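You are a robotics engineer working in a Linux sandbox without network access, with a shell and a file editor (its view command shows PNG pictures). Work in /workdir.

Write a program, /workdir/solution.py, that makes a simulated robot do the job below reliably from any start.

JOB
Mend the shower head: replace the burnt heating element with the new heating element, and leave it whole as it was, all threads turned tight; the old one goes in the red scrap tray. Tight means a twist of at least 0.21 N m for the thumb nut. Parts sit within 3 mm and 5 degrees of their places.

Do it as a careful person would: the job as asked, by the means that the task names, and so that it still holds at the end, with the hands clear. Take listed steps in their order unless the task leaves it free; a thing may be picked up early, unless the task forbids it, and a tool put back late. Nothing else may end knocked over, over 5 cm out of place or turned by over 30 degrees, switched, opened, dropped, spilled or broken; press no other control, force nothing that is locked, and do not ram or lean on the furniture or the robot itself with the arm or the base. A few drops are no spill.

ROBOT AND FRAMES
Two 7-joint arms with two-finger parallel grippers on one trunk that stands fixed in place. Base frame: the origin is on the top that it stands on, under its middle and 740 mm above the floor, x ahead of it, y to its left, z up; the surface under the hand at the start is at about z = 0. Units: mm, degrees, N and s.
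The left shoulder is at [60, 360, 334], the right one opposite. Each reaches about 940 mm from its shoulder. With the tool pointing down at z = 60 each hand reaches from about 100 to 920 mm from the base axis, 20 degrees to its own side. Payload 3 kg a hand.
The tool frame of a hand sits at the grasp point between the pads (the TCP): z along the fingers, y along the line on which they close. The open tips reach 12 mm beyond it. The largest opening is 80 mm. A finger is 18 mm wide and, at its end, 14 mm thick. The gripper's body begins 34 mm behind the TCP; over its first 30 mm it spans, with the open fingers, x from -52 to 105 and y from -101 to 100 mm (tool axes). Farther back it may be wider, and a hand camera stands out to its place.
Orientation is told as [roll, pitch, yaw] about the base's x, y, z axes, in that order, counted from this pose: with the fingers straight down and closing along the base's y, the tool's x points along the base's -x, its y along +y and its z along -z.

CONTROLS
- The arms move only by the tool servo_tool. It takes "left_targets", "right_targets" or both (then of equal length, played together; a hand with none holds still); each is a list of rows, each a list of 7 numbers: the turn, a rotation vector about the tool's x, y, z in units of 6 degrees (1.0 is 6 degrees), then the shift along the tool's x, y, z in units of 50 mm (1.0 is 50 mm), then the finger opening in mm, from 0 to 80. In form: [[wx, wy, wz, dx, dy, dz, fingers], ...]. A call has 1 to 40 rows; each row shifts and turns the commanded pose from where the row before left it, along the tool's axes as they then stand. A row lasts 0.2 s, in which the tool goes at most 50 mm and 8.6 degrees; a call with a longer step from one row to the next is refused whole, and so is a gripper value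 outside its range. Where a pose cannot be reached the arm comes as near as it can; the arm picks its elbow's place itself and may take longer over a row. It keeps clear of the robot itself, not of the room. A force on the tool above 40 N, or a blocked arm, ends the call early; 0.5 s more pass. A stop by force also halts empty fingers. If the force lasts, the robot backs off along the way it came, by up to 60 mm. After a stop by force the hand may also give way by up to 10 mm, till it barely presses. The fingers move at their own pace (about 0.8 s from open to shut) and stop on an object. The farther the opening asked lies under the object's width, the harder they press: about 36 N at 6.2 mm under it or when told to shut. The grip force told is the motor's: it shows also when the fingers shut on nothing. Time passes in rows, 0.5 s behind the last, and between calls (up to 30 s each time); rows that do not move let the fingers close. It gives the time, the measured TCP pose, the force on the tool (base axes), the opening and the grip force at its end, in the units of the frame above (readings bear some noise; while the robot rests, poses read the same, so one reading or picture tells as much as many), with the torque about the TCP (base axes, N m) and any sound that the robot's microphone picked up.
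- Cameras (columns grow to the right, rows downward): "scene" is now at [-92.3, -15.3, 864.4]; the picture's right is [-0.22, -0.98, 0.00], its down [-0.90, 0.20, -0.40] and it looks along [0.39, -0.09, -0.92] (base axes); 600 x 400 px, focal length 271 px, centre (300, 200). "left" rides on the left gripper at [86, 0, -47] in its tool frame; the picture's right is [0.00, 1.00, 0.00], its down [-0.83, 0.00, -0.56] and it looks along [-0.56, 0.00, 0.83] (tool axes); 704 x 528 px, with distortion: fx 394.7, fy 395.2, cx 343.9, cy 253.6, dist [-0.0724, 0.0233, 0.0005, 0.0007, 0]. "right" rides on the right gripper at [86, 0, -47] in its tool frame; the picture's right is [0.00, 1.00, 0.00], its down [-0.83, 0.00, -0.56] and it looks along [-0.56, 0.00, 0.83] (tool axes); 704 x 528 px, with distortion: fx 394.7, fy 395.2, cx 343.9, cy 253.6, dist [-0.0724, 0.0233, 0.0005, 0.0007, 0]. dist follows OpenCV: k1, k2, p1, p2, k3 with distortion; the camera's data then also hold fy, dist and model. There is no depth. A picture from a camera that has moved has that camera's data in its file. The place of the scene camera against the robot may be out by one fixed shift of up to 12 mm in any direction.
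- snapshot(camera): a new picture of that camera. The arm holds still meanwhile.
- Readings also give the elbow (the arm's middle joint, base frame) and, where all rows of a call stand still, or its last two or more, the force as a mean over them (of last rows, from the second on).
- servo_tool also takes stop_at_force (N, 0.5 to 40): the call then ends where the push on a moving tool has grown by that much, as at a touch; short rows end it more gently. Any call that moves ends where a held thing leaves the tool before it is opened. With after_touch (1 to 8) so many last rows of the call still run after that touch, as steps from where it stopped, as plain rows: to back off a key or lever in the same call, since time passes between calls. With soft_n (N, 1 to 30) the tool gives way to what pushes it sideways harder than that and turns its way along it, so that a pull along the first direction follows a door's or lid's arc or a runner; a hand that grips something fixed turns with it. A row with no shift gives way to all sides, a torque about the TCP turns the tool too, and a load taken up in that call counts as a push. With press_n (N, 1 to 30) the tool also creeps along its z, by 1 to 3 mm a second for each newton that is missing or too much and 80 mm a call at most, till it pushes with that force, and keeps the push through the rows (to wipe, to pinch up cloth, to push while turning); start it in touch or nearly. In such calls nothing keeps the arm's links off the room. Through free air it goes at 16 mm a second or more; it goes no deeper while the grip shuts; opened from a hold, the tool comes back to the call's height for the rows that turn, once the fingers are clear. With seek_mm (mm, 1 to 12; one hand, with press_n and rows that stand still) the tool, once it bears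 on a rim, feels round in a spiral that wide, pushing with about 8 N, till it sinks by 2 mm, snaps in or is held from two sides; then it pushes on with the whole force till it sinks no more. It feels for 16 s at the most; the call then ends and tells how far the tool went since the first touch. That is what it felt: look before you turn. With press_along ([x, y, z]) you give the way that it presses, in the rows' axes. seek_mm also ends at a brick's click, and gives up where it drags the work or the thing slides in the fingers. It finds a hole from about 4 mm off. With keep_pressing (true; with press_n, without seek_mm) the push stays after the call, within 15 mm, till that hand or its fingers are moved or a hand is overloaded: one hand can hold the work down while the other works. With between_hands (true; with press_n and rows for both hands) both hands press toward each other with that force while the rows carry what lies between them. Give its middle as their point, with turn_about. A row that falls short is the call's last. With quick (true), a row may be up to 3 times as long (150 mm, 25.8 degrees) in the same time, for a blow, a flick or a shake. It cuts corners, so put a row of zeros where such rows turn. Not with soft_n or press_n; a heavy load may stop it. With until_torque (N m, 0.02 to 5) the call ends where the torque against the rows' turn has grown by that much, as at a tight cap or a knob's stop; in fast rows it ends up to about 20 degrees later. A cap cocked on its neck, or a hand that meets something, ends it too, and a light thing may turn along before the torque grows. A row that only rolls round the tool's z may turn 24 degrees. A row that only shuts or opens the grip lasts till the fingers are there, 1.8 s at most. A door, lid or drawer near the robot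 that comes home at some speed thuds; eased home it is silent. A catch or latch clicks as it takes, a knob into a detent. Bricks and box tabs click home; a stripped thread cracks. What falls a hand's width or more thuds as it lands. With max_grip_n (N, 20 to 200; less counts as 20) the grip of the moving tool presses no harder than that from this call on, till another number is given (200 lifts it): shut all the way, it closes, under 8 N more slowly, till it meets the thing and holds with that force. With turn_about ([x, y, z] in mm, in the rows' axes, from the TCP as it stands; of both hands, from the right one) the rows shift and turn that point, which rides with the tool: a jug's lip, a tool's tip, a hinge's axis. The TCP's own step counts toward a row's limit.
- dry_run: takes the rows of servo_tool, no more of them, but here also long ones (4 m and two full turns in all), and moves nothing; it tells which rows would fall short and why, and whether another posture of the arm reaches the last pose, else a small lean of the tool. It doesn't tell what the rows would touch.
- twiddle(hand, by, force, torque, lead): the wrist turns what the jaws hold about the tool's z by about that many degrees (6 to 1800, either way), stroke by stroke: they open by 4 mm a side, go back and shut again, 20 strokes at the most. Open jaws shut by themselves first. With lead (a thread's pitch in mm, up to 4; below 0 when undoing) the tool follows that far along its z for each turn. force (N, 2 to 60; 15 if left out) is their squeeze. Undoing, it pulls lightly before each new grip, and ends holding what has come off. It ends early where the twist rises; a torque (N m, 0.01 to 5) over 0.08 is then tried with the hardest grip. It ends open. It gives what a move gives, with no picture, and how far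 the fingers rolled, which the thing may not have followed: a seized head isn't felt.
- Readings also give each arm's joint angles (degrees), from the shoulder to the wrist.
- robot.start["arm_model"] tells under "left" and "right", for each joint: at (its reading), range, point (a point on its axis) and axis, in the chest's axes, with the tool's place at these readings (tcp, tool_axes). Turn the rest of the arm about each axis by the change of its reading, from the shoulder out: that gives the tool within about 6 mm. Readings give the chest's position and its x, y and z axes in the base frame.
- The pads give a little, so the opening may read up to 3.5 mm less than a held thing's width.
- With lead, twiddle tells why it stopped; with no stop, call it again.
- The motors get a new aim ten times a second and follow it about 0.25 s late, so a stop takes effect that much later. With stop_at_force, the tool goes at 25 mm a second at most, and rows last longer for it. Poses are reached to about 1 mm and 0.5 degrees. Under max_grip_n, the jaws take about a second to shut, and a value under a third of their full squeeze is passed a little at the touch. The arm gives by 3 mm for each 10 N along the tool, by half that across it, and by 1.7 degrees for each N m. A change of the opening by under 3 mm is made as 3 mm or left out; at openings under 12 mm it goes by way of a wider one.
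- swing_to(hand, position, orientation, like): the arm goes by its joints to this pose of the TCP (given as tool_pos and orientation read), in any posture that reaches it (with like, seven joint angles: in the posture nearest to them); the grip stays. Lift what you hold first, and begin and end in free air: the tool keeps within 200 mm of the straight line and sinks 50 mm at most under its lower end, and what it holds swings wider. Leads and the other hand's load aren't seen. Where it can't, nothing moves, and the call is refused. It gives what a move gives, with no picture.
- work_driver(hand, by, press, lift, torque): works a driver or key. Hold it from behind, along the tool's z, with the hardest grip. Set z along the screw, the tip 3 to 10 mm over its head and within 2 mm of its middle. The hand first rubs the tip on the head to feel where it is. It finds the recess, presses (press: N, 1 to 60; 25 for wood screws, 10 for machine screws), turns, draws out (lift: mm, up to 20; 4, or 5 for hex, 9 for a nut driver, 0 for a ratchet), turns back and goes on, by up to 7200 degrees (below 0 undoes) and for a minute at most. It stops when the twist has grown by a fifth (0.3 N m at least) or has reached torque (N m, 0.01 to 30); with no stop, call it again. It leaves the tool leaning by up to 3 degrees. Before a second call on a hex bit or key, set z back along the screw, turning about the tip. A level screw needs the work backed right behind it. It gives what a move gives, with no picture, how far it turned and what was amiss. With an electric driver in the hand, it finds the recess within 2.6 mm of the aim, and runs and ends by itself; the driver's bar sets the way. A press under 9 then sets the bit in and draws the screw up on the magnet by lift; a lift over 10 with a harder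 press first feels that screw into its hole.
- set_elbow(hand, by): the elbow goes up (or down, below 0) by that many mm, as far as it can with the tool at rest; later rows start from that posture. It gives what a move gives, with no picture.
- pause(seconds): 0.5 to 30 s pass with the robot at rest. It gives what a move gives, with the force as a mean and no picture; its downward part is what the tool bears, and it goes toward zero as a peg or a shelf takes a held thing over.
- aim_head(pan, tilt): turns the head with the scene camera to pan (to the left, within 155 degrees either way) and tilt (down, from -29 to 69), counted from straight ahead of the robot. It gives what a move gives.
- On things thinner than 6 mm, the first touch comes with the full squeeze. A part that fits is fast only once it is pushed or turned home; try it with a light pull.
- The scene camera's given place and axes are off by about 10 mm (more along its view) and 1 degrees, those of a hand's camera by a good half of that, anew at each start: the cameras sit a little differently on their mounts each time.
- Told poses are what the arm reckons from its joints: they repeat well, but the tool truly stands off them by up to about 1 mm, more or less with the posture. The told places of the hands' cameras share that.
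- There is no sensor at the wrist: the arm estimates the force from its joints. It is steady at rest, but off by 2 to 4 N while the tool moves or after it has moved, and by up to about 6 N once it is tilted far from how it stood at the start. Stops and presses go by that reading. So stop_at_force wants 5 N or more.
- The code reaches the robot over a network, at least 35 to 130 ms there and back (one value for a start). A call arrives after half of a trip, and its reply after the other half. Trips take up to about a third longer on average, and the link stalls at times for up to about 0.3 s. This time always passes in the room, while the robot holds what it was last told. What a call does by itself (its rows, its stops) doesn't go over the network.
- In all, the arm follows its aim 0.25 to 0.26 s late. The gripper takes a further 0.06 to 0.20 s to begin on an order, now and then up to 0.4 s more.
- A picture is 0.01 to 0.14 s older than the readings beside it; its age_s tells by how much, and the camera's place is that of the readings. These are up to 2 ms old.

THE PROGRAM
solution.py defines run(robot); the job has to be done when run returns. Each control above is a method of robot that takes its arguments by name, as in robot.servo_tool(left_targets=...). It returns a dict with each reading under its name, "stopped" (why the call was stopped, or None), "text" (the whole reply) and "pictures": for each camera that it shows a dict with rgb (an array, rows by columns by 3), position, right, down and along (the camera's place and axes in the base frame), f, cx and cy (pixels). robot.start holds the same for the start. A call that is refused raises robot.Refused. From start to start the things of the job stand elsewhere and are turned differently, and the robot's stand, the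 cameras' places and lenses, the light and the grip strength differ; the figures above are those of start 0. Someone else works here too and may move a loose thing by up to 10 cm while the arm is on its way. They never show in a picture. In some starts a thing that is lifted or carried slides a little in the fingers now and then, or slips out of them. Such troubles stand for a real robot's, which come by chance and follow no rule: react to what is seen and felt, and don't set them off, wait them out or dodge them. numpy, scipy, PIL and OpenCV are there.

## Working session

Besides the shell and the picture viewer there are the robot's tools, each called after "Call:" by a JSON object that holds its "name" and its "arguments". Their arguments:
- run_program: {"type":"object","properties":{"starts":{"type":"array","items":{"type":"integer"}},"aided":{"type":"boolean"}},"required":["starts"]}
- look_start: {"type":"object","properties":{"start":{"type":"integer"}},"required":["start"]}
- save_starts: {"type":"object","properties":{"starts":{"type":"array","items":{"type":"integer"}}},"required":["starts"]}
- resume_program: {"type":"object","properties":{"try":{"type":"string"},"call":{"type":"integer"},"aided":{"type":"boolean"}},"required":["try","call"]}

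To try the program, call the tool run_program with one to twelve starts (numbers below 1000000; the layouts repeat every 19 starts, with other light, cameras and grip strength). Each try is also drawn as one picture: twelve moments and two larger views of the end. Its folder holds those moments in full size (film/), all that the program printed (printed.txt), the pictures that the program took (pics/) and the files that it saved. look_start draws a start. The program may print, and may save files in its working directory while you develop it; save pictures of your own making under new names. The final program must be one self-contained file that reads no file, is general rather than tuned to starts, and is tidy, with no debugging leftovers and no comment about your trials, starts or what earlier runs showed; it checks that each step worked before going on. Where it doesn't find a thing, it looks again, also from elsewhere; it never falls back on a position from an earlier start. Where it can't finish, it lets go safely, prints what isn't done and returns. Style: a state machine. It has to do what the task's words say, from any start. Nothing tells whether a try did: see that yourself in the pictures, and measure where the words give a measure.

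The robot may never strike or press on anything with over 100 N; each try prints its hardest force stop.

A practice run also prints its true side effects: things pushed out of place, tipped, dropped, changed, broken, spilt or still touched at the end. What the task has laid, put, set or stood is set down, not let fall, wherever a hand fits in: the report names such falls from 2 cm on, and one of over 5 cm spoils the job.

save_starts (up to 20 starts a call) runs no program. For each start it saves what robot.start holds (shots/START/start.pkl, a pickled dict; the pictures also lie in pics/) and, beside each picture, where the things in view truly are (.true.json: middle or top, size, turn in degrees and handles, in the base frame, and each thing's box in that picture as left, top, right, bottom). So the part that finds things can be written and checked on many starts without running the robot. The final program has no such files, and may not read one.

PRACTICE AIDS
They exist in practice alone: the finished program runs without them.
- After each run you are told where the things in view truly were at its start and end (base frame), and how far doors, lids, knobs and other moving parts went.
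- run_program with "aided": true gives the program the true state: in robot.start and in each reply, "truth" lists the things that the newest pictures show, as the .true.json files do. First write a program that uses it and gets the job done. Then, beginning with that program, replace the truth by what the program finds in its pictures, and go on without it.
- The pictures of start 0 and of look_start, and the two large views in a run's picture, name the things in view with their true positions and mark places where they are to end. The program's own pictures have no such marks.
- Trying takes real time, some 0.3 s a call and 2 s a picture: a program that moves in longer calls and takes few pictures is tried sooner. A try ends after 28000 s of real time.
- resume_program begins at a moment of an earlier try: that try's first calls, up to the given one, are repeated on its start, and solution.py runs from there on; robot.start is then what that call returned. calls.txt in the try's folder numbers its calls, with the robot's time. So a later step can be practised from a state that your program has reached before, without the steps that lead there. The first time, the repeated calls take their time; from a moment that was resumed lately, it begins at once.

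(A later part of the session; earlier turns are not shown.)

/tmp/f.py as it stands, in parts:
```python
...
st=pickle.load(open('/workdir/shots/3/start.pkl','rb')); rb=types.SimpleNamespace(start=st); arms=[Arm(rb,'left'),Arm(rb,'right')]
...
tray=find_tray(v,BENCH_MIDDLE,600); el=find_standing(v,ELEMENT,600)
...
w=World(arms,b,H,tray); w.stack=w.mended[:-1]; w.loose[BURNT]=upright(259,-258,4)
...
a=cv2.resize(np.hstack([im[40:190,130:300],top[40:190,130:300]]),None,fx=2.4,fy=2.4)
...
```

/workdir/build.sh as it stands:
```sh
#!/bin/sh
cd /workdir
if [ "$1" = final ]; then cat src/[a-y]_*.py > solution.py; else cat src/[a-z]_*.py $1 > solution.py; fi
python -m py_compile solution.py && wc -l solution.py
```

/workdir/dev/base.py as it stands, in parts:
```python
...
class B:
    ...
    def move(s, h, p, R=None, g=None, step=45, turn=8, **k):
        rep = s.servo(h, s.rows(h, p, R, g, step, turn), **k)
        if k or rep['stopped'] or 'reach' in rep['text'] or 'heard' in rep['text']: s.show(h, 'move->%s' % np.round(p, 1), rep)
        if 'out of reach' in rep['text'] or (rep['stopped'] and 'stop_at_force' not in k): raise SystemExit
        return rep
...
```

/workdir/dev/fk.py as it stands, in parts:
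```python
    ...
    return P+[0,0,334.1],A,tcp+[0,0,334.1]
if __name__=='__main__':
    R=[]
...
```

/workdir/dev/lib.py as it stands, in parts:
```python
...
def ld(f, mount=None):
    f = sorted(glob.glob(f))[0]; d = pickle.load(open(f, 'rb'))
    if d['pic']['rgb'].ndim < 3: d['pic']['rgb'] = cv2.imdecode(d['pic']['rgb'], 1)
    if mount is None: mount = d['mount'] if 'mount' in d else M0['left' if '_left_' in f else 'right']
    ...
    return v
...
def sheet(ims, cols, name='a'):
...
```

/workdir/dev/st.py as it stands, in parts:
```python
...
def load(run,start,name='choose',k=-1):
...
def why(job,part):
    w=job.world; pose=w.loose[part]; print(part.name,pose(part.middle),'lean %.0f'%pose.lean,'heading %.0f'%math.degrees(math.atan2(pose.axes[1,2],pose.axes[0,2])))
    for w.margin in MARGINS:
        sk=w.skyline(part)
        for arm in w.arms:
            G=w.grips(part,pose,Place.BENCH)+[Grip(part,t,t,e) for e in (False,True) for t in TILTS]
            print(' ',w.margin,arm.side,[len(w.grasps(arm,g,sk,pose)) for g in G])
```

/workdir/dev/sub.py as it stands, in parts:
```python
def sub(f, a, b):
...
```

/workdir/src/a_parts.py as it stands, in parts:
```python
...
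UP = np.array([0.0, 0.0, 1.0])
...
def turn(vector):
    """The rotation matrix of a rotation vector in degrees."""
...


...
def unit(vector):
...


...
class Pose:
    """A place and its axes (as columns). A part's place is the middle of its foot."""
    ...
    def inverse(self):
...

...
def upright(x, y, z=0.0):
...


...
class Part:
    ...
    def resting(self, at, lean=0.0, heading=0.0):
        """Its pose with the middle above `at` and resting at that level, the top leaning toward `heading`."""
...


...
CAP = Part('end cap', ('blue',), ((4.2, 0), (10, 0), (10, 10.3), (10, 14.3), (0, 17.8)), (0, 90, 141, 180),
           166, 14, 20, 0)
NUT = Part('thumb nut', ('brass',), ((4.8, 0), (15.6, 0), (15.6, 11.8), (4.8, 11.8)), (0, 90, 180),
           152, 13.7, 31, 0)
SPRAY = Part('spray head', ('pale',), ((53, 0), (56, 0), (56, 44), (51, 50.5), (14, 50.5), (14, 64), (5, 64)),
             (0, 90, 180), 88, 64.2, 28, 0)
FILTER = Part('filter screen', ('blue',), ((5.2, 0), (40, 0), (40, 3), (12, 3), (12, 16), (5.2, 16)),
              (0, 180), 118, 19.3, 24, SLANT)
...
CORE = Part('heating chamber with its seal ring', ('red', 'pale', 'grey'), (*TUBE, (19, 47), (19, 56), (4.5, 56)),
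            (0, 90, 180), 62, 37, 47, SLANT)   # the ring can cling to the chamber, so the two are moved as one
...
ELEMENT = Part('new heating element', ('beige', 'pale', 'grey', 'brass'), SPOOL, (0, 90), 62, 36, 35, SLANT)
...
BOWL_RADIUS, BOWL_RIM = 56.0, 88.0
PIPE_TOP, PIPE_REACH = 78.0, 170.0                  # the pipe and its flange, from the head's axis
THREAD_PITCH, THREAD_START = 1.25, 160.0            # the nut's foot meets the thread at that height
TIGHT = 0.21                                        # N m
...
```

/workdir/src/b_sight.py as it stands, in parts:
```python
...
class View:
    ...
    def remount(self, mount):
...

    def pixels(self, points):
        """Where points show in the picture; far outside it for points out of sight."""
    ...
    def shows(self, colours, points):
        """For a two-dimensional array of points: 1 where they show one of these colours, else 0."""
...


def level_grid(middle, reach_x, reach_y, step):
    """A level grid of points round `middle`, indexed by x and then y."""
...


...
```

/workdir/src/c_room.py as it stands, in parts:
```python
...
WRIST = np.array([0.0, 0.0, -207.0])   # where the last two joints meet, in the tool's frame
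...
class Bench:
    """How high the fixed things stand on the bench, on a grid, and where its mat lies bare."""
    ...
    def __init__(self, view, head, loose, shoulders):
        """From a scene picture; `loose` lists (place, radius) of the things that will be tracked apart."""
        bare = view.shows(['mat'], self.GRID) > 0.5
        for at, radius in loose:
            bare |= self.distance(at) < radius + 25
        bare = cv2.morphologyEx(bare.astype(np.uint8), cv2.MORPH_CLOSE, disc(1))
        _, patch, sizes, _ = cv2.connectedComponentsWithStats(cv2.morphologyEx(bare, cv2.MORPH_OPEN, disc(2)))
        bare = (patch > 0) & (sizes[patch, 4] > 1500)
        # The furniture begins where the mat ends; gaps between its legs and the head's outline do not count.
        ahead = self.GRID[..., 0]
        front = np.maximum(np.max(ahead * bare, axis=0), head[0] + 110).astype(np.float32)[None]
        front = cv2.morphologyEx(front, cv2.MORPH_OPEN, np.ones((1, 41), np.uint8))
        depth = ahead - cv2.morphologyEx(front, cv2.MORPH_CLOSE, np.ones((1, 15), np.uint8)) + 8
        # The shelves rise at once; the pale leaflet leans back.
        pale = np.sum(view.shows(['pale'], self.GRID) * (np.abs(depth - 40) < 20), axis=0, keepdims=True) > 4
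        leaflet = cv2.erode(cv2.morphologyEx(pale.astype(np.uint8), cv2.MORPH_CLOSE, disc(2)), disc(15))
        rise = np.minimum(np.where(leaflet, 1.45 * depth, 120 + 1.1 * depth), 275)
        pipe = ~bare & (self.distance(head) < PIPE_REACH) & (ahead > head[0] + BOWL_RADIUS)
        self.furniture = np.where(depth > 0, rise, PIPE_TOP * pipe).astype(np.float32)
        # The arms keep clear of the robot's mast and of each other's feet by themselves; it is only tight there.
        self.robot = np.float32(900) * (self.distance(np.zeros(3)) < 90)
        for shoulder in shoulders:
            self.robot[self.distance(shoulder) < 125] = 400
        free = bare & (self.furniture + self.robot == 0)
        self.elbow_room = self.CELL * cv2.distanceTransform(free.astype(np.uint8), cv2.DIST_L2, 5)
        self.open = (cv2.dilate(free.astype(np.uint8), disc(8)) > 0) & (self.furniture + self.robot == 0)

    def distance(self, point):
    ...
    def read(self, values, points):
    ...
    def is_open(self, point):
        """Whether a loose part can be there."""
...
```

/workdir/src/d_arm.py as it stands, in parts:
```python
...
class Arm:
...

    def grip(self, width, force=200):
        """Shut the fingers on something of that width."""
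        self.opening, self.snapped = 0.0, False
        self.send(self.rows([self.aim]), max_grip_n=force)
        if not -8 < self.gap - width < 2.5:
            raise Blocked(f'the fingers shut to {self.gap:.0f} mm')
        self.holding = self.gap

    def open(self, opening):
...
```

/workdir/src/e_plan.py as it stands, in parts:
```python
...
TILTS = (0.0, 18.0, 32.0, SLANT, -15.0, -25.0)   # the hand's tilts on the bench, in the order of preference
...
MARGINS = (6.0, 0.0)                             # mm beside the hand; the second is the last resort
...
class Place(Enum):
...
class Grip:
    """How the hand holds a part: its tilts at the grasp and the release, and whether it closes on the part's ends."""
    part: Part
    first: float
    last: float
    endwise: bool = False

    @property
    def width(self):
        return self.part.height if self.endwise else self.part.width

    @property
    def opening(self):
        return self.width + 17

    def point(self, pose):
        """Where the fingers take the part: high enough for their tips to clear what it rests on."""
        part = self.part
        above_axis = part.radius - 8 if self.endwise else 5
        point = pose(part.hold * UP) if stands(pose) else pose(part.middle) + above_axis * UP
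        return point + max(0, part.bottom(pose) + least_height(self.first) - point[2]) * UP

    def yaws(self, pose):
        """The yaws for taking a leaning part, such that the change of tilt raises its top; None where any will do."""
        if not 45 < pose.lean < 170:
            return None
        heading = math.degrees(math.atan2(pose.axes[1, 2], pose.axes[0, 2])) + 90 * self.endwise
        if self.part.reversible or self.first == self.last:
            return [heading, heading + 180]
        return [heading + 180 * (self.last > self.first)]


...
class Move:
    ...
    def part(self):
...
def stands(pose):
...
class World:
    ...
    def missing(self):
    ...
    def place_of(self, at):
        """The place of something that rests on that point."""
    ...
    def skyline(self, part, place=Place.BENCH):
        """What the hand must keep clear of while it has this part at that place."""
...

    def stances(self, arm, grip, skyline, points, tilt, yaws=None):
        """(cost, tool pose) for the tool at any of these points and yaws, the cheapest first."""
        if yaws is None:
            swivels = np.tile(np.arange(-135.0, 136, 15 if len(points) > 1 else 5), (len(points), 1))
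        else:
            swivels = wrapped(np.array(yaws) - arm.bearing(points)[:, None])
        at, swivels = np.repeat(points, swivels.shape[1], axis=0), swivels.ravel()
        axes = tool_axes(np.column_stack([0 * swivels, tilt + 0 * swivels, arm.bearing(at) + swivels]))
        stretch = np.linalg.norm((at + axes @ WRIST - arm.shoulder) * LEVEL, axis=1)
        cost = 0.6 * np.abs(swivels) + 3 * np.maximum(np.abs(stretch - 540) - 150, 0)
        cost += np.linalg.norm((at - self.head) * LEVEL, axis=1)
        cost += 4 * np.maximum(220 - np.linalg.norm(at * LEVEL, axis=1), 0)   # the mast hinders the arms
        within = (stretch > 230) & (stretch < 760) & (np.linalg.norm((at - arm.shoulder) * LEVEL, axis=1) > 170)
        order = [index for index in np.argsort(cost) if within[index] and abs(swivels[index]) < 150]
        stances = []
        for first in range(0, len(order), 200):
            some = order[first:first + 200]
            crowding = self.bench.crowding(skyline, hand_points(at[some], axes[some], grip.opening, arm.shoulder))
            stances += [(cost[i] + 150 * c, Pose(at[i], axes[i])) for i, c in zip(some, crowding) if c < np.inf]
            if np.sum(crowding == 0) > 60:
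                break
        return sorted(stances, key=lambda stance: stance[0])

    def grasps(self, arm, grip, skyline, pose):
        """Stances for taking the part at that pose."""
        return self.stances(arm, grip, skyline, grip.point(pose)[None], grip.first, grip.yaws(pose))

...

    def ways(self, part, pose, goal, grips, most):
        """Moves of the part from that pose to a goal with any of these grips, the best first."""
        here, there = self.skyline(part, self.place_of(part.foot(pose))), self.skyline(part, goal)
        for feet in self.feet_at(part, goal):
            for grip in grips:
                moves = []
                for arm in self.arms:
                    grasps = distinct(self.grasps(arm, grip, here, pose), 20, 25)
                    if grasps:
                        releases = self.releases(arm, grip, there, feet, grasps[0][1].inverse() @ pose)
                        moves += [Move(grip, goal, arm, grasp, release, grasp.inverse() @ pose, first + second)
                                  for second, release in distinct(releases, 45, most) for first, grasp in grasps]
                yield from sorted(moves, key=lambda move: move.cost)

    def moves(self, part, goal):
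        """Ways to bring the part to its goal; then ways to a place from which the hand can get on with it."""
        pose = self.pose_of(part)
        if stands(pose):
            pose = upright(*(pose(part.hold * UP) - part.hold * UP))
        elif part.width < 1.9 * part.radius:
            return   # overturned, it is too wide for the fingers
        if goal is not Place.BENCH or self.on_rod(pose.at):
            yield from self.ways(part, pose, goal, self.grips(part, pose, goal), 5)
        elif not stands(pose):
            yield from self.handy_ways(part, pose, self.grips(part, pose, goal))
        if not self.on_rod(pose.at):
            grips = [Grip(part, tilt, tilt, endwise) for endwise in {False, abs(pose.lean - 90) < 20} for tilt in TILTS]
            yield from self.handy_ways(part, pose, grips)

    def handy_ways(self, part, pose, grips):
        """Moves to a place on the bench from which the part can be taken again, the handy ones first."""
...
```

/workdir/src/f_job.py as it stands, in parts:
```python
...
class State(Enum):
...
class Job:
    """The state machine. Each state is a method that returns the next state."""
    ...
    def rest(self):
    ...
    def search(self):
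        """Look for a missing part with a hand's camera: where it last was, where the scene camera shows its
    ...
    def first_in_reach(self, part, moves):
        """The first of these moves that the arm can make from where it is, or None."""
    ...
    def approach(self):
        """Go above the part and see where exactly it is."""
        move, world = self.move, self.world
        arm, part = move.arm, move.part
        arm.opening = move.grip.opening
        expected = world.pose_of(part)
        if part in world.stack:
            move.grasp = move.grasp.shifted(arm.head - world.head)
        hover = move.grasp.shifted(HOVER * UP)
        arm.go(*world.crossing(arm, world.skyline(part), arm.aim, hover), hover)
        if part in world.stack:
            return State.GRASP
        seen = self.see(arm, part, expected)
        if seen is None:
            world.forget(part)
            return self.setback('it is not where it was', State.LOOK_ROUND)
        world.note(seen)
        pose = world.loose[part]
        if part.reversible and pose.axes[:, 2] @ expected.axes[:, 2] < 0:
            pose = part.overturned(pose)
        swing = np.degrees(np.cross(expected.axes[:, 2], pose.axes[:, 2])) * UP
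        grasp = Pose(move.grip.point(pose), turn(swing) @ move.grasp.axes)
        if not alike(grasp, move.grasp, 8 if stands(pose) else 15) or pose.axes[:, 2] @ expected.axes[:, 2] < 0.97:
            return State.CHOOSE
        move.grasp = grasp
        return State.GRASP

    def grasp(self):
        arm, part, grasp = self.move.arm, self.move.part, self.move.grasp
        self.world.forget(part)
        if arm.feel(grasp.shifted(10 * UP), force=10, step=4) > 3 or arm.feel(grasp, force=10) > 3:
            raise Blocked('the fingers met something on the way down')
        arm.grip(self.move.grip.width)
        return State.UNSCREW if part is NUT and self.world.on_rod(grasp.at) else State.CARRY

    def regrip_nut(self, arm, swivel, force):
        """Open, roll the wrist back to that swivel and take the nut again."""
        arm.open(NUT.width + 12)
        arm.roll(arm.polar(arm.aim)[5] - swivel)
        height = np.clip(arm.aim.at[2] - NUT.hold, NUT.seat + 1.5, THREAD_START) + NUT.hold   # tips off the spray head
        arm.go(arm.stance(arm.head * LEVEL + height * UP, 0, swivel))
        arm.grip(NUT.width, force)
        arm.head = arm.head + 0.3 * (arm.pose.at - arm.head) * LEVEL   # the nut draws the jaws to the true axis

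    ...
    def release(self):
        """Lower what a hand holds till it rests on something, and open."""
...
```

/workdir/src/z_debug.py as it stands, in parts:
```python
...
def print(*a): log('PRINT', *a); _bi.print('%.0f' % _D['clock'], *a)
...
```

View /workdir/view/a.png

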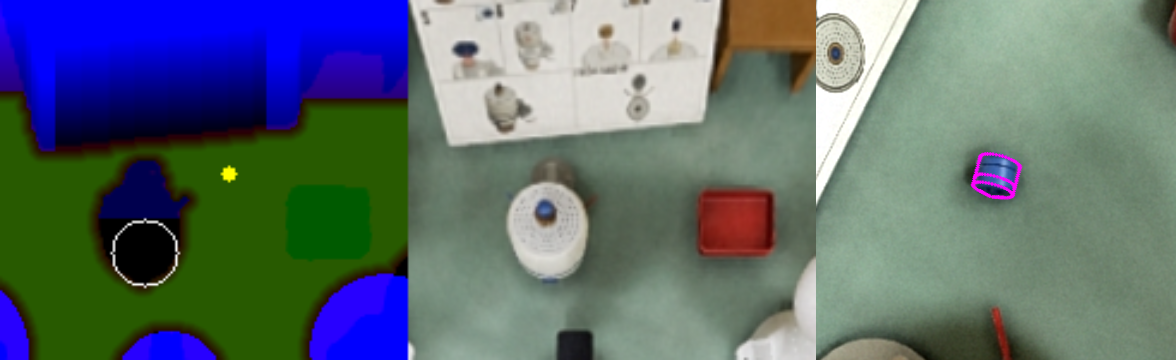

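```bash
cd /workdir; cat > dev/dead.py <<'E'
exec(open('/workdir/dev/st.py').read())
def dead(run,start,part,lean,step=20):
    job=load(run,start,'choose',0); w=job.world; i=w.mended.index(part); w.stack=w.mended[:i]; w.loose={}; w.margin=0.0
    P=level_grid(w.head+[20,0,0],200,260,step); out=np.full(P.shape[:2],np.nan); sk=w.skyline(part)
    for ij in np.ndindex(out.shape):
        p=P[ij]
        if not w.bench.is_open(p) or math.dist(p,w.head)<40 or w.place_of(p) is not Place.BENCH: continue
        ok=[]
        for h in (range(7,180,30) if lean else [0]):
            pose=part.resting(p,lean,h)
            ok.append(any(w.grasps(a,g,sk,pose) for g in LAST(w,part,pose) for a in w.arms))
        out[ij]=np.mean(ok)
    im=np.dstack([np.where(np.isnan(out),90,0),np.nan_to_num(out)*160,np.nan_to_num(1-out)*255]).astype(np.uint8)[::-1,::-1]
    im=cv2.resize(im,None,fx=10,fy=10,interpolation=cv2.INTER_NEAREST)
    cv2.putText(im,'%s %s %d: %.2f'%(start,part.name[-3:],lean,np.nanmean(out)),(3,14),0,0.45,(255,255,255))
    return im
LAST=lambda w,part,pose: w.any_grips(part,pose) if hasattr(w,'any_grips') else [Grip(part,t,t,e) for e in {False,abs(pose.lean-90)<20} for t in TILTS]
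if __name__=='__main__':
    sheet([dead('073',s,p,l) for s in (98,103) for p,l in ((CAP,0),(CAP,90),(NUT,0),(ELEMENT,90))],4,sys.argv[1])
E
time python dev/dead.py a
cat > dev/land.py <<'E'
import re,glob,os,math
for d in sorted(glob.glob('/workdir/runs/0[4-9]*_start*')):
    if not os.path.exists(d+'/log.txt'): continue
    L=open(d+'/log.txt').read().split('\n'); H=None; last=''
    for i,l in enumerate(L):
        m=re.search(r'  cal \[(.*?)\]',l)
        if m: H=[float(x) for x in m[1].split()]
        if ' Tz ' in l: last=l
        if 'PRINT' in l and 'slipped' in l and H:
            nxt=next((x for x in L[i:] if ' best ' in x and 'TRUE' in x),'')
            t=re.search(r'TRUE \[(.*?)\] foot (\S+) tilt (\S+)',nxt)
            if not t: continue
            c=[float(x) for x in t[1].split(',')]; p=[float(x) for x in re.search(r'p \[(.*?)\]',last)[1].split(',')]
            print(os.path.basename(d),l.split('PRINT ')[1].split(':')[0][-12:],'from',[round(p[0]-H[0]),round(p[1]-H[1]),round(p[2])],'to',[round(c[0]-H[0]),round(c[1]-H[1]),round(c[2])],'tilt',t[3])
E
python dev/land.py
```

```text
043_start3 ts seal ring from [-97, -125, 124] to [-148, -104, 24] tilt 90
043_start7 thumb nut from [-46, 187, 153] to [-47, 188, 6] tilt 0
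048_start13 end cap from [-10, 3, 204] to [-11, 2, 176] tilt 0
048_start13 thumb nut from [-11, 3, 204] to [-48, 31, 144] tilt 180
048_start13 ilter screen from [-11, 3, 209] to [-12, 2, 126] tilt 0
048_start13 ts seal ring from [-10, 2, 192] to [-10, 2, 86] tilt 0
048_start13 ting element from [-10, 3, 220] to [-10, 2, 83] tilt 0
048_start13 spray head from [169, -466, 76] to [168, -466, 32] tilt 0
048_start13 thumb nut from [-67, -115, 204] to [-69, -63, 6] tilt 0
048_start9 end cap from [-1, -3, 204] to [0, -2, 176] tilt 0
048_start9 thumb nut from [0, -3, 204] to [194, -96, 15] tilt 90
048_start9 spray head from [184, -391, 272] to [207, -324, 32] tilt 0
048_start9 ilter screen from [0, -3, 210] to [0, -2, 126] tilt 0
049_start1 thumb nut from [13, 6, 204] to [-81, 255, 6] tilt 180
049_start1 ts seal ring from [-42, -156, 227] to [-13, -124, 24] tilt 0
049_start1 ting element from [13, 6, 204] to [13, 5, 83] tilt 0
049_start13 end cap from [-10, 3, 204] to [-10, 2, 176] tilt 0
049_start13 thumb nut from [-10, 2, 204] to [-10, 2, 165] tilt 0
049_start13 ilter screen from [-11, 3, 209] to [-10, 2, 126] tilt 0
049_start13 ting element from [104, 303, 204] to [213, 321, 16] tilt 90
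049_start5 ts seal ring from [-30, -166, 221] to [-98, -236, 24] tilt 90
049_start9 end cap from [-1, -3, 204] to [0, -2, 176] tilt 0
049_start9 thumb nut from [0, -3, 204] to [0, -2, 165] tilt 0
049_start9 ilter screen from [-84, -176, 210] to [-70, -154, 8] tilt 0
050_start8 ting element from [156, 238, 123] to [79, 232, 16] tilt 90
058_start1 ting element from [-9, 215, 76] to [46, 183, 18] tilt 85
058_start1 ts seal ring from [-47, -164, 107] to [-44, -179, 52] tilt 0
058_start1 end cap from [133, -185, 86] to [48, -205, 10] tilt 88
058_start15 ts seal ring from [9, 165, 105] to [17, 181, 52] tilt 0
058_start15 end cap from [-51, -175, 80] to [4, -150, 10] tilt 88
058_start16 ting element from [69, 159, 102] to [34, 132, 16] tilt 90
058_start16 ts seal ring from [-55, -188, 93] to [-71, -181, 24] tilt 90
058_start9 ting element from [99, 256, 102] to [140, 300, 16] tilt 90
058_start9 ts seal ring from [-31, 197, 117] to [71, 178, 6] tilt 0
058_start9 end cap from [109, -162, 75] to [84, -152, 10] tilt 88
059_start40 spray head from [176, 508, 311] to [173, 507, 32] tilt 0
059_start42 thumb nut from [0, 120, 204] to [-138, 115, 21] tilt 0
059_start46 ilter screen from [-89, 291, 147] to [-92, 290, 8] tilt 0
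059_start46 thumb nut from [-2, -68, 203] to [-2, -104, 6] tilt 0
061_start50 spray head from [186, 482, 180] to [158, 422, 32] tilt 0
061_start51 ting element from [103, 289, 135] to [129, 321, 16] tilt 90
061_start68 thumb nut from [17, -49, 204] to [7, -36, 144] tilt 0
061_start71 end cap from [70, -174, 30] to [72, -174, 9] tilt 0
061_start71 spray head from [-109, -175, 75] to [-92, -171, 32] tilt 0
068_start78 ting element from [8, 6, 167] to [8, 5, 83] tilt 0
070_start94 ting element from [-8, 6, 169] to [-7, 7, 83] tilt 0
070_start99 ts seal ring from [-11, -9, 179] to [-12, -9, 86] tilt 0
073_start102 end cap from [45, 170, 85] to [48, 168, 9] tilt 0
073_start104 ting element from [100, 263, 124] to [71, 284, 16] tilt 90
073_start105 ilter screen from [-95, -182, 157] to [-93, -183, 8] tilt 0
073_start107 end cap from [51, 99, 205] to [5, 265, 10] tilt 86
real	1m28.208s
user	1m27.904s
sys	0m0.072s
```

View /workdir/view/a.png

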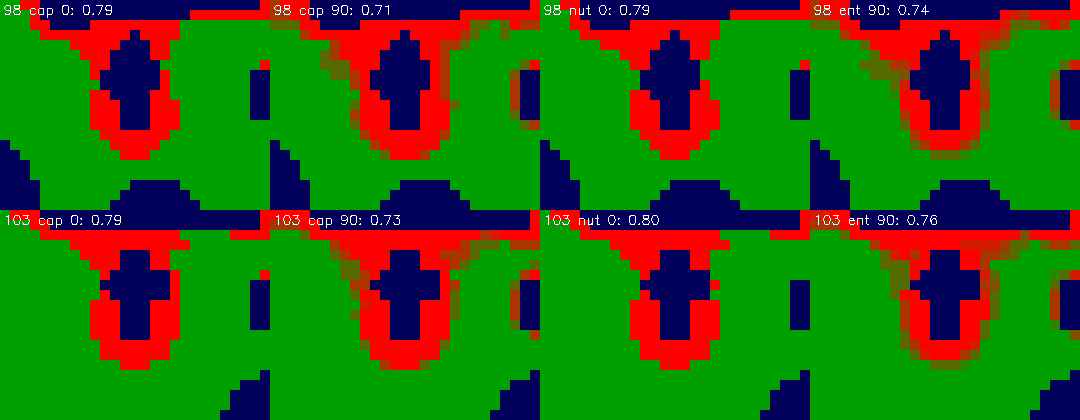

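```bash
cd /workdir; cat > /tmp/g.py <<'E'
exec(open('/workdir/dev/st.py').read())
fs=sorted(glob.glob('/workdir/runs/073_start98/my*calibrate*'))
job=load('073',98,'choose',0); H=job.world.head
ims=[]
V=[]
for f in fs:
    v=ld(f); v.remount(job.arms['_right_' in f].mount); V.append(v)
    im=np.ascontiguousarray(v.rgb[:,:,::-1])
    ims.append(cv2.resize(cv2.rotate(im,cv2.ROTATE_180),(282,211),interpolation=cv2.INTER_AREA))
G=level_grid(H+[40,0,0],140,140,2)
hull=np.zeros(G.shape[:2]); 
for h in range(0,200,5):
    free=np.max([v.shows(['mat'],G+h*UP) for v in V],axis=0)>0.5
    hull[~free]=h
c=cv2.applyColorMap(np.clip(hull*2,0,255).astype(np.uint8)[::-1,::-1],cv2.COLORMAP_JET)
ims.append(cv2.resize(c,(282,211),interpolation=cv2.INTER_NEAREST))
sheet(ims,3)
E
python /tmp/g.py
```

```text
(no output)
```

View /workdir/view/a.png

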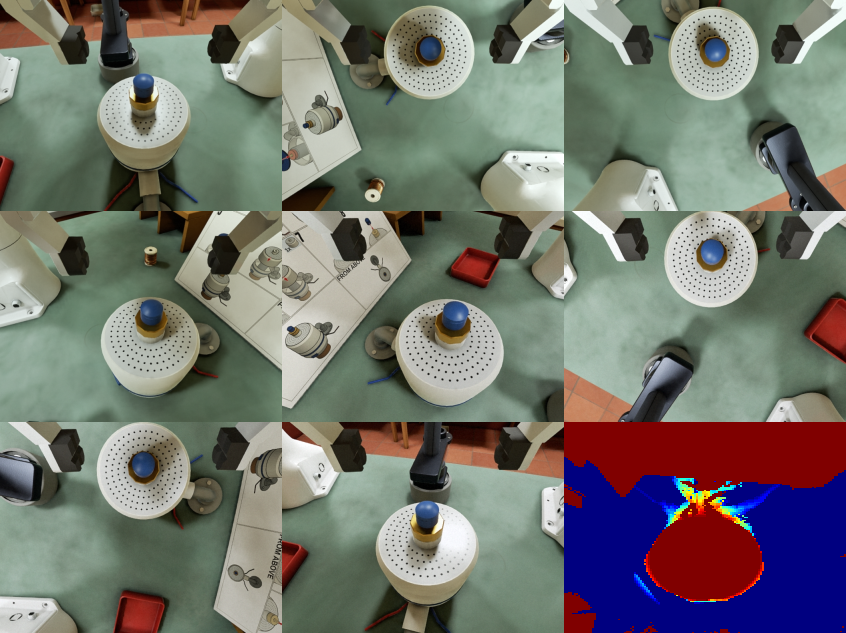

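```bash
cd /workdir; cat > /tmp/h.py <<'E'
exec(open('/workdir/dev/st.py').read())
C=[]
for d in sorted(glob.glob('/workdir/runs/07[03]_start*')):
  for f in sorted(glob.glob(d+'/my*')):
    if 'scene' in f or 'calib' in f: continue
    p=pickle.load(open(f,'rb')); 
    if p['heads'][0] is None: continue
    H=np.mean(p['heads'],axis=0); e=np.array(p['pic']['position'])-(H+[90,0,40]); 
    if np.dot(-unit(e),p['pic']['along'])>0.8 and np.linalg.norm(e)<330: C.append((e[2]/np.linalg.norm(e),f,H,e))
C.sort(key=lambda c:c[0])
side=[c for c in C if abs(c[3][0])<90]
pick=[c for c in side if c[3][1]>0][:2]+[c for c in side if c[3][1]<0][:2]+[c for c in C if c[3][0]>40][:1]+C[-1:]
ims=[]
for _,f,H,e in pick:
    v=ld(f); print(f[14:],e)
    c=v.pixels(H+[80,0,35]); r=95*v.focal[0]/np.linalg.norm(e); s=340/(2*r); A=np.array([[s,0,170-s*c[0]],[0,s,170-s*c[1]]])
    im=cv2.warpAffine(np.ascontiguousarray(v.rgb[:,:,::-1]),A,(340,340),flags=cv2.INTER_CUBIC)
    def line(P,col):
        q=v.pixels(H+np.array(P,float))@A[:,:2].T+A[:,2]; cv2.polylines(im,[q.astype(np.int32)],False,col,1,cv2.LINE_AA)
    line([[56,-20,78],[125,-20,78],[125,20,78],[56,20,78]],(255,0,255))
    line([[125,-20,78],[125,-20,0],[125,20,0],[125,20,78]],(255,0,255))
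    for y in(-1,1): line([[60,y*20,55],[85,y*55,55]],(0,255,255)); line([[60,y*20,0],[85,y*55,0]],(255,255,0))
    ims.append(cv2.rotate(im,cv2.ROTATE_180))
sheet(ims,3)
E
python /tmp/h.py
```

```text
073_start104/my032_right_approach_new-heating-element.pkl [-12.85 262.07  63.5 ]
070_start90/my033_right_approach_filter-screen.pkl [ 44.76 132.24 148.6 ]
070_start96/my013_right_let_go_thumb-nut.pkl [ -68.28 -227.25   96.5 ]
073_start96/my013_right_let_go_thumb-nut.pkl [ -69.12 -227.19   96.6 ]
070_start90/my033_right_approach_filter-screen.pkl [ 44.76 132.24 148.6 ]
070_start99/my032_left_search_.pkl [-23.58  -1.92 294.1 ]
```

View /workdir/view/a.png

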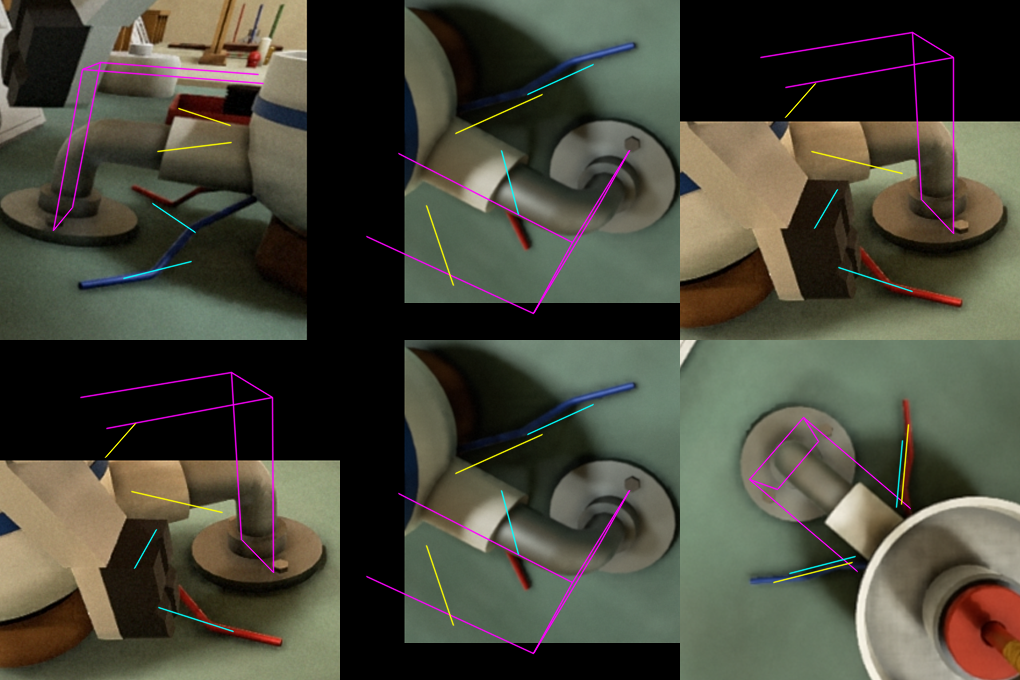

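```bash
cd /workdir; cp -r src src_v2; python - <<'E'
import sys; sys.path.insert(0,'dev')
from sub import sub
sub('src/a_parts.py',"""PIPE_TOP, PIPE_REACH = 78.0, 170.0                  # the pipe and its flange, from the head's axis
""","""PIPE_LENGTH, PIPE_RADIUS, PIPE_TOP = 122.0, 16.0, 64.0   # it runs from the head's axis to the back of the bench
FLANGE_RADIUS, FLANGE_TOP = 33.0, 14.0
""")
sub('src/c_room.py',"""        pipe = ~bare & (self.distance(head) < PIPE_REACH) & (ahead > head[0] + BOWL_RADIUS)
        self.furniture = np.where(depth > 0, rise, PIPE_TOP * pipe).astype(np.float32)
""","""        axis = np.linspace(BOWL_RADIUS + PIPE_RADIUS, PIPE_LENGTH, 8)[:, None] * [1, 0, 0] + head
        pipe = np.maximum(PIPE_TOP * np.any([self.distance(point) < PIPE_RADIUS for point in axis], axis=0),
                          FLANGE_TOP * (self.distance(axis[-1]) < FLANGE_RADIUS))
        self.furniture = np.where(depth > 0, rise, pipe).astype(np.float32)
""")
sub('src/d_arm.py',"""    def grip(self, width, force=200):
        \"\"\"Shut the fingers on something of that width.\"\"\"
""","""    def grip(self, *widths, force=200):
        \"\"\"Shut the fingers on something within these widths.\"\"\"
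""")
sub('src/d_arm.py',"if not -8 < self.gap - width < 2.5:","if not min(widths) - 8 < self.gap < max(widths) + 2.5:")
sub('src/f_job.py',"arm.grip(NUT.width, force)","arm.grip(NUT.width, force=force)")
sub('src/f_job.py',"arm.grip(self.move.grip.width)","arm.grip(*self.move.grip.widths)")
sub('src/f_job.py',"grasp = Pose(move.grip.point(pose), turn(swing) @ move.grasp.axes)","grasp = Pose(move.grip.point(pose), turn(swing) @ move.grasp.axes) @ upright(0, move.grip.aside)")
sub('src/e_plan.py','''    """How the hand holds a part: its tilts at the grasp and the release, and whether it closes on the part's ends."""
    part: Part
    first: float
    last: float
    endwise: bool = False

    @property
    def width(self):
        return self.part.height if self.endwise else self.part.width

    @property
    def opening(self):
        return self.width + 17
''','''    """How the hand holds a part."""
    part: Part
    first: float        # the hand's tilt at the grasp
    last: float         # and at the release
    skew: float = 0.0   # degrees from closing across a lying part; at 90 the fingers close on its ends
    sweep: int = 0      # 1 or -1: they open wide to that side, and sweep the part in as they shut

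    @property
    def widths(self):
        """The part's width between the fingers, and the widths to which they may turn it."""
        sides = self.part.width, self.part.height
        width = np.abs(turn(self.skew * UP)[0, :2]) @ sides
        return (width, *sides) if self.skew % 90 else (width,)

    @property
    def opening(self):
        return 80.0 if self.sweep else min(80.0, self.widths[0] + 17)

    @property
    def aside(self):
        """How far the tool stands off the part along its y."""
        return self.sweep * (self.opening - self.widths[0] - 12) / 2

    def held(self, grasp, pose):
        """The pose in the tool's frame of a part that is taken from that pose."""
        return upright(0, self.aside) @ grasp.inverse() @ pose
''')
sub('src/e_plan.py',"above_axis = part.radius - 8 if self.endwise else 5","above_axis = part.radius - 8 if self.skew == 90 else 5")
sub('src/e_plan.py',"pose.axes[0, 2])) + 90 * self.endwise","pose.axes[0, 2])) + self.skew")
sub('src/e_plan.py',"""    def stances(self, arm, grip, skyline, points, tilt, yaws=None):""","""    def stances(self, arm, grip, skyline, points, tilt, yaws=None, aside=0.0):""")
sub('src/e_plan.py',"""        stretch = np.linalg.norm((at + axes @ WRIST""","""        at = at + aside * axes[:, :, 1]
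        stretch = np.linalg.norm((at + axes @ WRIST""")
sub('src/e_plan.py',"grip.first, grip.yaws(pose))","grip.first, grip.yaws(pose), grip.aside)")
sub('src/e_plan.py',"feet, grasps[0][1].inverse() @ pose)","feet, grip.held(grasps[0][1], pose))")
sub('src/e_plan.py',"release, grasp.inverse() @ pose, first + second)","release, grip.held(grasp, pose), first + second)")
sub('src/e_plan.py',"""            grips = [Grip(part, tilt, tilt, endwise) for endwise in {False, abs(pose.lean - 90) < 20} for tilt in TILTS]
            yield from self.handy_ways(part, pose, grips)
""","""            yield from self.handy_ways(part, pose, self.any_grips(part, pose))
""")
sub('src/e_plan.py','''    def ways(self, part, pose, goal, grips, most):''','''    def any_grips(self, part, pose):
        """The grips that just take the part elsewhere, the surest first."""
        last_resort = self.margin == MARGINS[-1]
        skews = (0, 90, *(30, -30, 60, -60) * last_resort) if abs(pose.lean - 90) < 20 else (0,)
        return [Grip(part, tilt, tilt, skew, sweep)
                for sweep, skew, tilt in product((0, *(1, -1) * last_resort), skews, TILTS)]

    def ways(self, part, pose, goal, grips, most):''')
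E
python - <<'E'
s=open('/workdir/dev/dead.py').read()
s=s.replace("w.margin=0.0\n","w.margin=0.0\n    v=ld('/workdir/runs/%s_start%s/my*scene_map*'%(run,start)); v.remount(job.scene_mount); w.bench=Bench(v,w.head,[(w.tray.at,70),(np.array(v.T['heating element']['centre']),18)],[a.shoulder for a in w.arms])\n")
s=s.replace("w.any_grips(part,pose) if hasattr(w,'any_grips') else [Grip(part,t,t,e) for e in {False,abs(pose.lean-90)<20} for t in TILTS]","w.any_grips(part,pose)")
open('/workdir/dev/dead.py','w').write(s)
s=open('/workdir/dev/st.py').read()
s=s.replace("[Grip(part,t,t,e) for e in (False,True) for t in TILTS]","w.any_grips(part,pose)").replace("[len(w.grasps(arm,g,sk,pose)) for g in G]","[(g.first,g.skew,g.sweep) for g in G if w.grasps(arm,g,sk,pose)]")
open('/workdir/dev/st.py','w').write(s)
E
python /tmp/f.py | sed -n '6,10p' | cut -c1-600; time python dev/dead.py a
```

```text
end cap [348.57 -94.36  10.  ] lean 90 heading 107
  6.0 left [(0.0, 90, 0)]
  6.0 right [(0.0, 90, 0), (-15.0, 90, 0), (-25.0, 90, 0)]
  0.0 left [(0.0, 90, 0), (0.0, 30, 0), (0.0, 60, 0), (18.0, 60, 0), (0.0, -60, 0), (18.0, -60, 0), (32.0, -60, 0), (47.0, -60, 0), (-15.0, -60, 0), (18.0, 90, 1), (32.0, 90, 1), (0.0, -30, 1), (0.0, 60, 1), (18.0, 60, 1), (32.0, 60, 1), (0.0, -60, 1), (18.0, -60, 1), (32.0, -60, 1), (-15.0, -60, 1), (-25.0, -60, 1), (0.0, 0, -1), (18.0, 0, -1), (32.0, 0, -1), (0.0, 90, -1), (-15.0, 90, -1), (0.0, 30, -1), (18.0, 30, -1), (0.0, -30, -1), (18.0, -30, -1), (32.0, -30, -1), (47.0, -30, -1), (0.0, 60, -1), (18.0, 60, -1), (0.0, -60, -1), (18.0, -60, -1), (32.0, -60, -1), (47.0, -60, -1), (-15.0, -
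  0.0 right [(0.0, 90, 0), (-15.0, 90, 0), (-25.0, 90, 0), (0.0, 30, 0), (18.0, 30, 0), (-15.0, 30, 0), (0.0, 60, 0), (18.0, 60, 0), (32.0, 60, 0), (-15.0, 60, 0), (-25.0, 60, 0), (0.0, -60, 0), (18.0, -60, 0), (-15.0, -60, 0), (0.0, 0, 1), (18.0, 0, 1), (-15.0, 0, 1), (-25.0, 0, 1), (18.0, 30, 1), (32.0, 30, 1), (-15.0, 30, 1), (0.0, -30, 1), (0.0, 60, 1), (18.0, 60, 1), (32.0, 60, 1), (0.0, -60, 1), (18.0, -60, 1), (32.0, -60, 1), (-15.0, -60, 1), (-25.0, -60, 1), (0.0, 0, -1), (18.0, 0, -1), (32.0, 0, -1), (-15.0, 0, -1), (0.0, 90, -1), (-15.0, 90, -1), (-25.0, 90, -1), (0.0, 30, -1), (18.0
real	5m0.479s
user	4m57.568s
sys	0m0.138s
```

View /workdir/view/a.png

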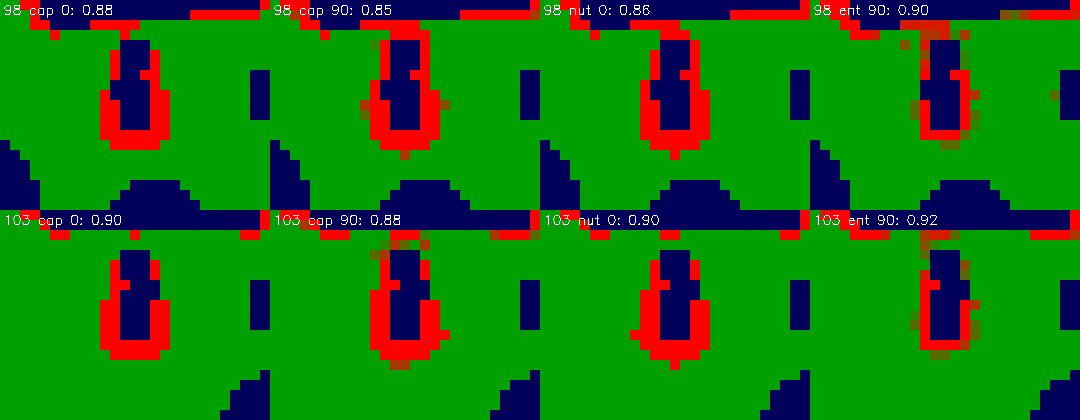

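```bash
cd /workdir; cat dev/resume.py; grep -n "CHOOSE\|  move " runs/073_start98/log.txt | cut -c1-150 | sed -n '11,30p'
cat > dev/p_grips.py <<'E'

_STEPS = [(CAP,0,0,0,1),(NUT,-15,-15,0,-1),(ELEMENT,18,18,0,1),(CORE,0,0,0,-1),(FILTER,0,0,0,1),(SPRAY,0,0,0,-1),
          (CAP,-25,50,0,0),(CAP,0,0,30,0),(CAP,-25,50,0,0),(CAP,18,18,-60,0),(CAP,-25,50,0,0),(CAP,0,0,60,1),(CAP,-25,50,0,0),(CAP,0,0,0,-1),(CAP,32,32,-30,-1),(CAP,0,0,90,1),
          (ELEMENT,-25,50,0,0),(ELEMENT,0,0,30,0),(ELEMENT,18,18,-60,0),(ELEMENT,0,0,60,1),(ELEMENT,0,0,0,-1),(ELEMENT,0,0,90,1),
          (NUT,-25,50,0,0),(NUT,0,0,30,0),(NUT,-25,50,0,0),(NUT,0,0,-60,0),(NUT,-25,50,0,0),(NUT,0,0,90,1)]
_choose = Job.choose
def _probe(self):
    if _D['resume']: return _choose(self)
    _D['job'] = self; self.move = None; self.rest(); w = self.world; self.efforts.clear(); self.troubles.clear()
    if w.missing(): return State.SEARCH
    while _STEPS:
        part, a, b, skew, sweep = _STEPS.pop(0)
        if part not in w.loose: continue
        pose = w.loose[part]
        if a != b and not stands(pose): continue
        if skew and stands(pose): log('PROBE skip standing', part.name); continue
        w.margin = 6.0
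        self.move = self.first_in_reach(part, w.ways(part, pose, Place.BENCH, [Grip(part, a, b, skew, sweep)], 5))
        log('PROBE', part.name, 'lean %.0f' % pose.lean, a, b, skew, sweep, self.move and (self.move.grip.widths, self.move.release.at))
        if self.move: return State.APPROACH
    return State.END
Job.choose = _probe
E
```

```text
#!/usr/bin/env python
# resume.py RUN START [clock-or-state-index]: without index lists states; with call number builds solution.py resuming there
import sys, pickle, base64, os
f = open('/workdir/runs/%s_start%s/states.pk' % tuple(sys.argv[1:3]), 'rb'); S = []; bench = None
try:
    while True:
        n, c, d = pickle.load(f)
        if n == 'bench': bench = d
        else: S.append((n, c, d, bench))
except EOFError: pass
if len(sys.argv) < 4: print(' '.join('%s:%d' % s[:2] for s in S)); sys.exit()
s = [s for s in S if s[1] == int(sys.argv[3])][0]
open('/tmp/blob.py', 'w').write('_BLOB = %r\n' % base64.b64encode(pickle.dumps(s)) + (open(sys.argv[4]).read() if len(sys.argv) > 4 else ''))
print('resume at', s[:2]); os.system('/workdir/build.sh /tmp/blob.py')
232: 366.9 #191 CHOOSE 
233: 366.9 #192   move burnt heating element TRAY right [221.1  40.5  99. ] [ 47. -10.] -> [ 265. -254.   41.] [47. 20.] cost 355 cpu 0.1
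258: 408.4 #211 CHOOSE 
265: 408.4 #218   move new heating element ROD left [380.2 309.4  36. ] [ 47. 100.] -> [221.1  40.5  98. ] [47. 20.] cost 705 cpu 0.1
294: 461.3 #240 CHOOSE 
295: 461.3 #241   move heating chamber with its seal ring ROD right [192.  241.5  37. ] [ 47. -70.] -> [221.1  40.5  99. ] [ 47. -20.] cost 257 cpu 0.
330: 526.6 #267 CHOOSE 
331: 526.6 #268   move filter screen ROD left [351.6 -98.4  19.3] [ 47. -75.] -> [221.1  40.5 137.3] [47.  0.] cost 385 cpu 0.1
360: 571.9 #290 CHOOSE 
361: 571.9 #291   move spray head ROD left [ 112.1 -160.2   64.2] [0. 0.] -> [221.1  40.5 152.2] [0. 0.] cost 723 cpu 0.1
414: 618.5 #311 CHOOSE 
415: 618.5 #312   move thumb nut ROD right [291.8 221.2  13.7] [  0. -20.] -> [221.1  40.5 165.7] [0. 0.] cost 356 cpu 0.1
505: 763.6 #393 CHOOSE 
506: 763.6 #394   move end cap ROD right [130.5 179.4  14. ] [0. 0.] -> [221.1  40.5 180. ] [0. 0.] cost 465 cpu 0.1
539: 816.2 #418 CHOOSE 
```

```bash
cd /workdir; python dev/resume.py 073 98 211 dev/p_grips.py
```

```text
1777 solution.py
resume at ('choose', 211)
```

Call:
{"name": "resume_program", "arguments": {"try": "runs/073_start98", "call": 211, "aided": true}}

```text
start 98: the program ran to its end; ended at 939 s after 498 calls; force stops 0; side effects: none; picture: runs/075_start98/film.png
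truly, at the start (base frame, mm): heating element middle [384.0, 307.0, 21.0], turned 61.0 degrees; spray head middle [220.0, 40.0, 120.0], turned -90.0 degrees; thumb nut middle [220.0, 40.0, 158.0], turned -90.0 degrees; end cap middle [220.0, 40.0, 175.0], turned -90.0 degrees; scrap top [270.0, -260.0, 4.0], turned -90.0 degrees; washer tin middle [590.0, 500.0, 159.0], turned -90.0 degrees; putty tin middle [590.0, -480.0, 146.0], turned -90.0 degrees; shower leaflet middle [517.0, 11.0, 133.0], turned -84.0 degrees
truly, at the end (base frame, mm): heating element middle [349.0, -121.0, 16.0], turned 62.0 degrees; heating chamber middle [350.0, 321.0, 24.0], turned -176.0 degrees; seal ring middle [349.0, 321.0, 52.0], turned -176.0 degrees; filter screen middle [211.0, 239.0, 8.0], turned -116.0 degrees; spray head middle [410.0, 499.0, 32.0], turned 10.0 degrees; thumb nut middle [309.0, 232.0, 6.0], turned 11.0 degrees; end cap middle [131.0, 160.0, 10.0], turned -96.0 degrees; burnt heating element middle [266.0, -255.0, 25.0], turned -103.0 degrees; scrap top [270.0, -260.0, 4.0], turned -90.0 degrees
429 thumb nut: it slipped out of the fingers
644 end cap: the arm touches something
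794 new heating element: it slipped out of the fingers
```

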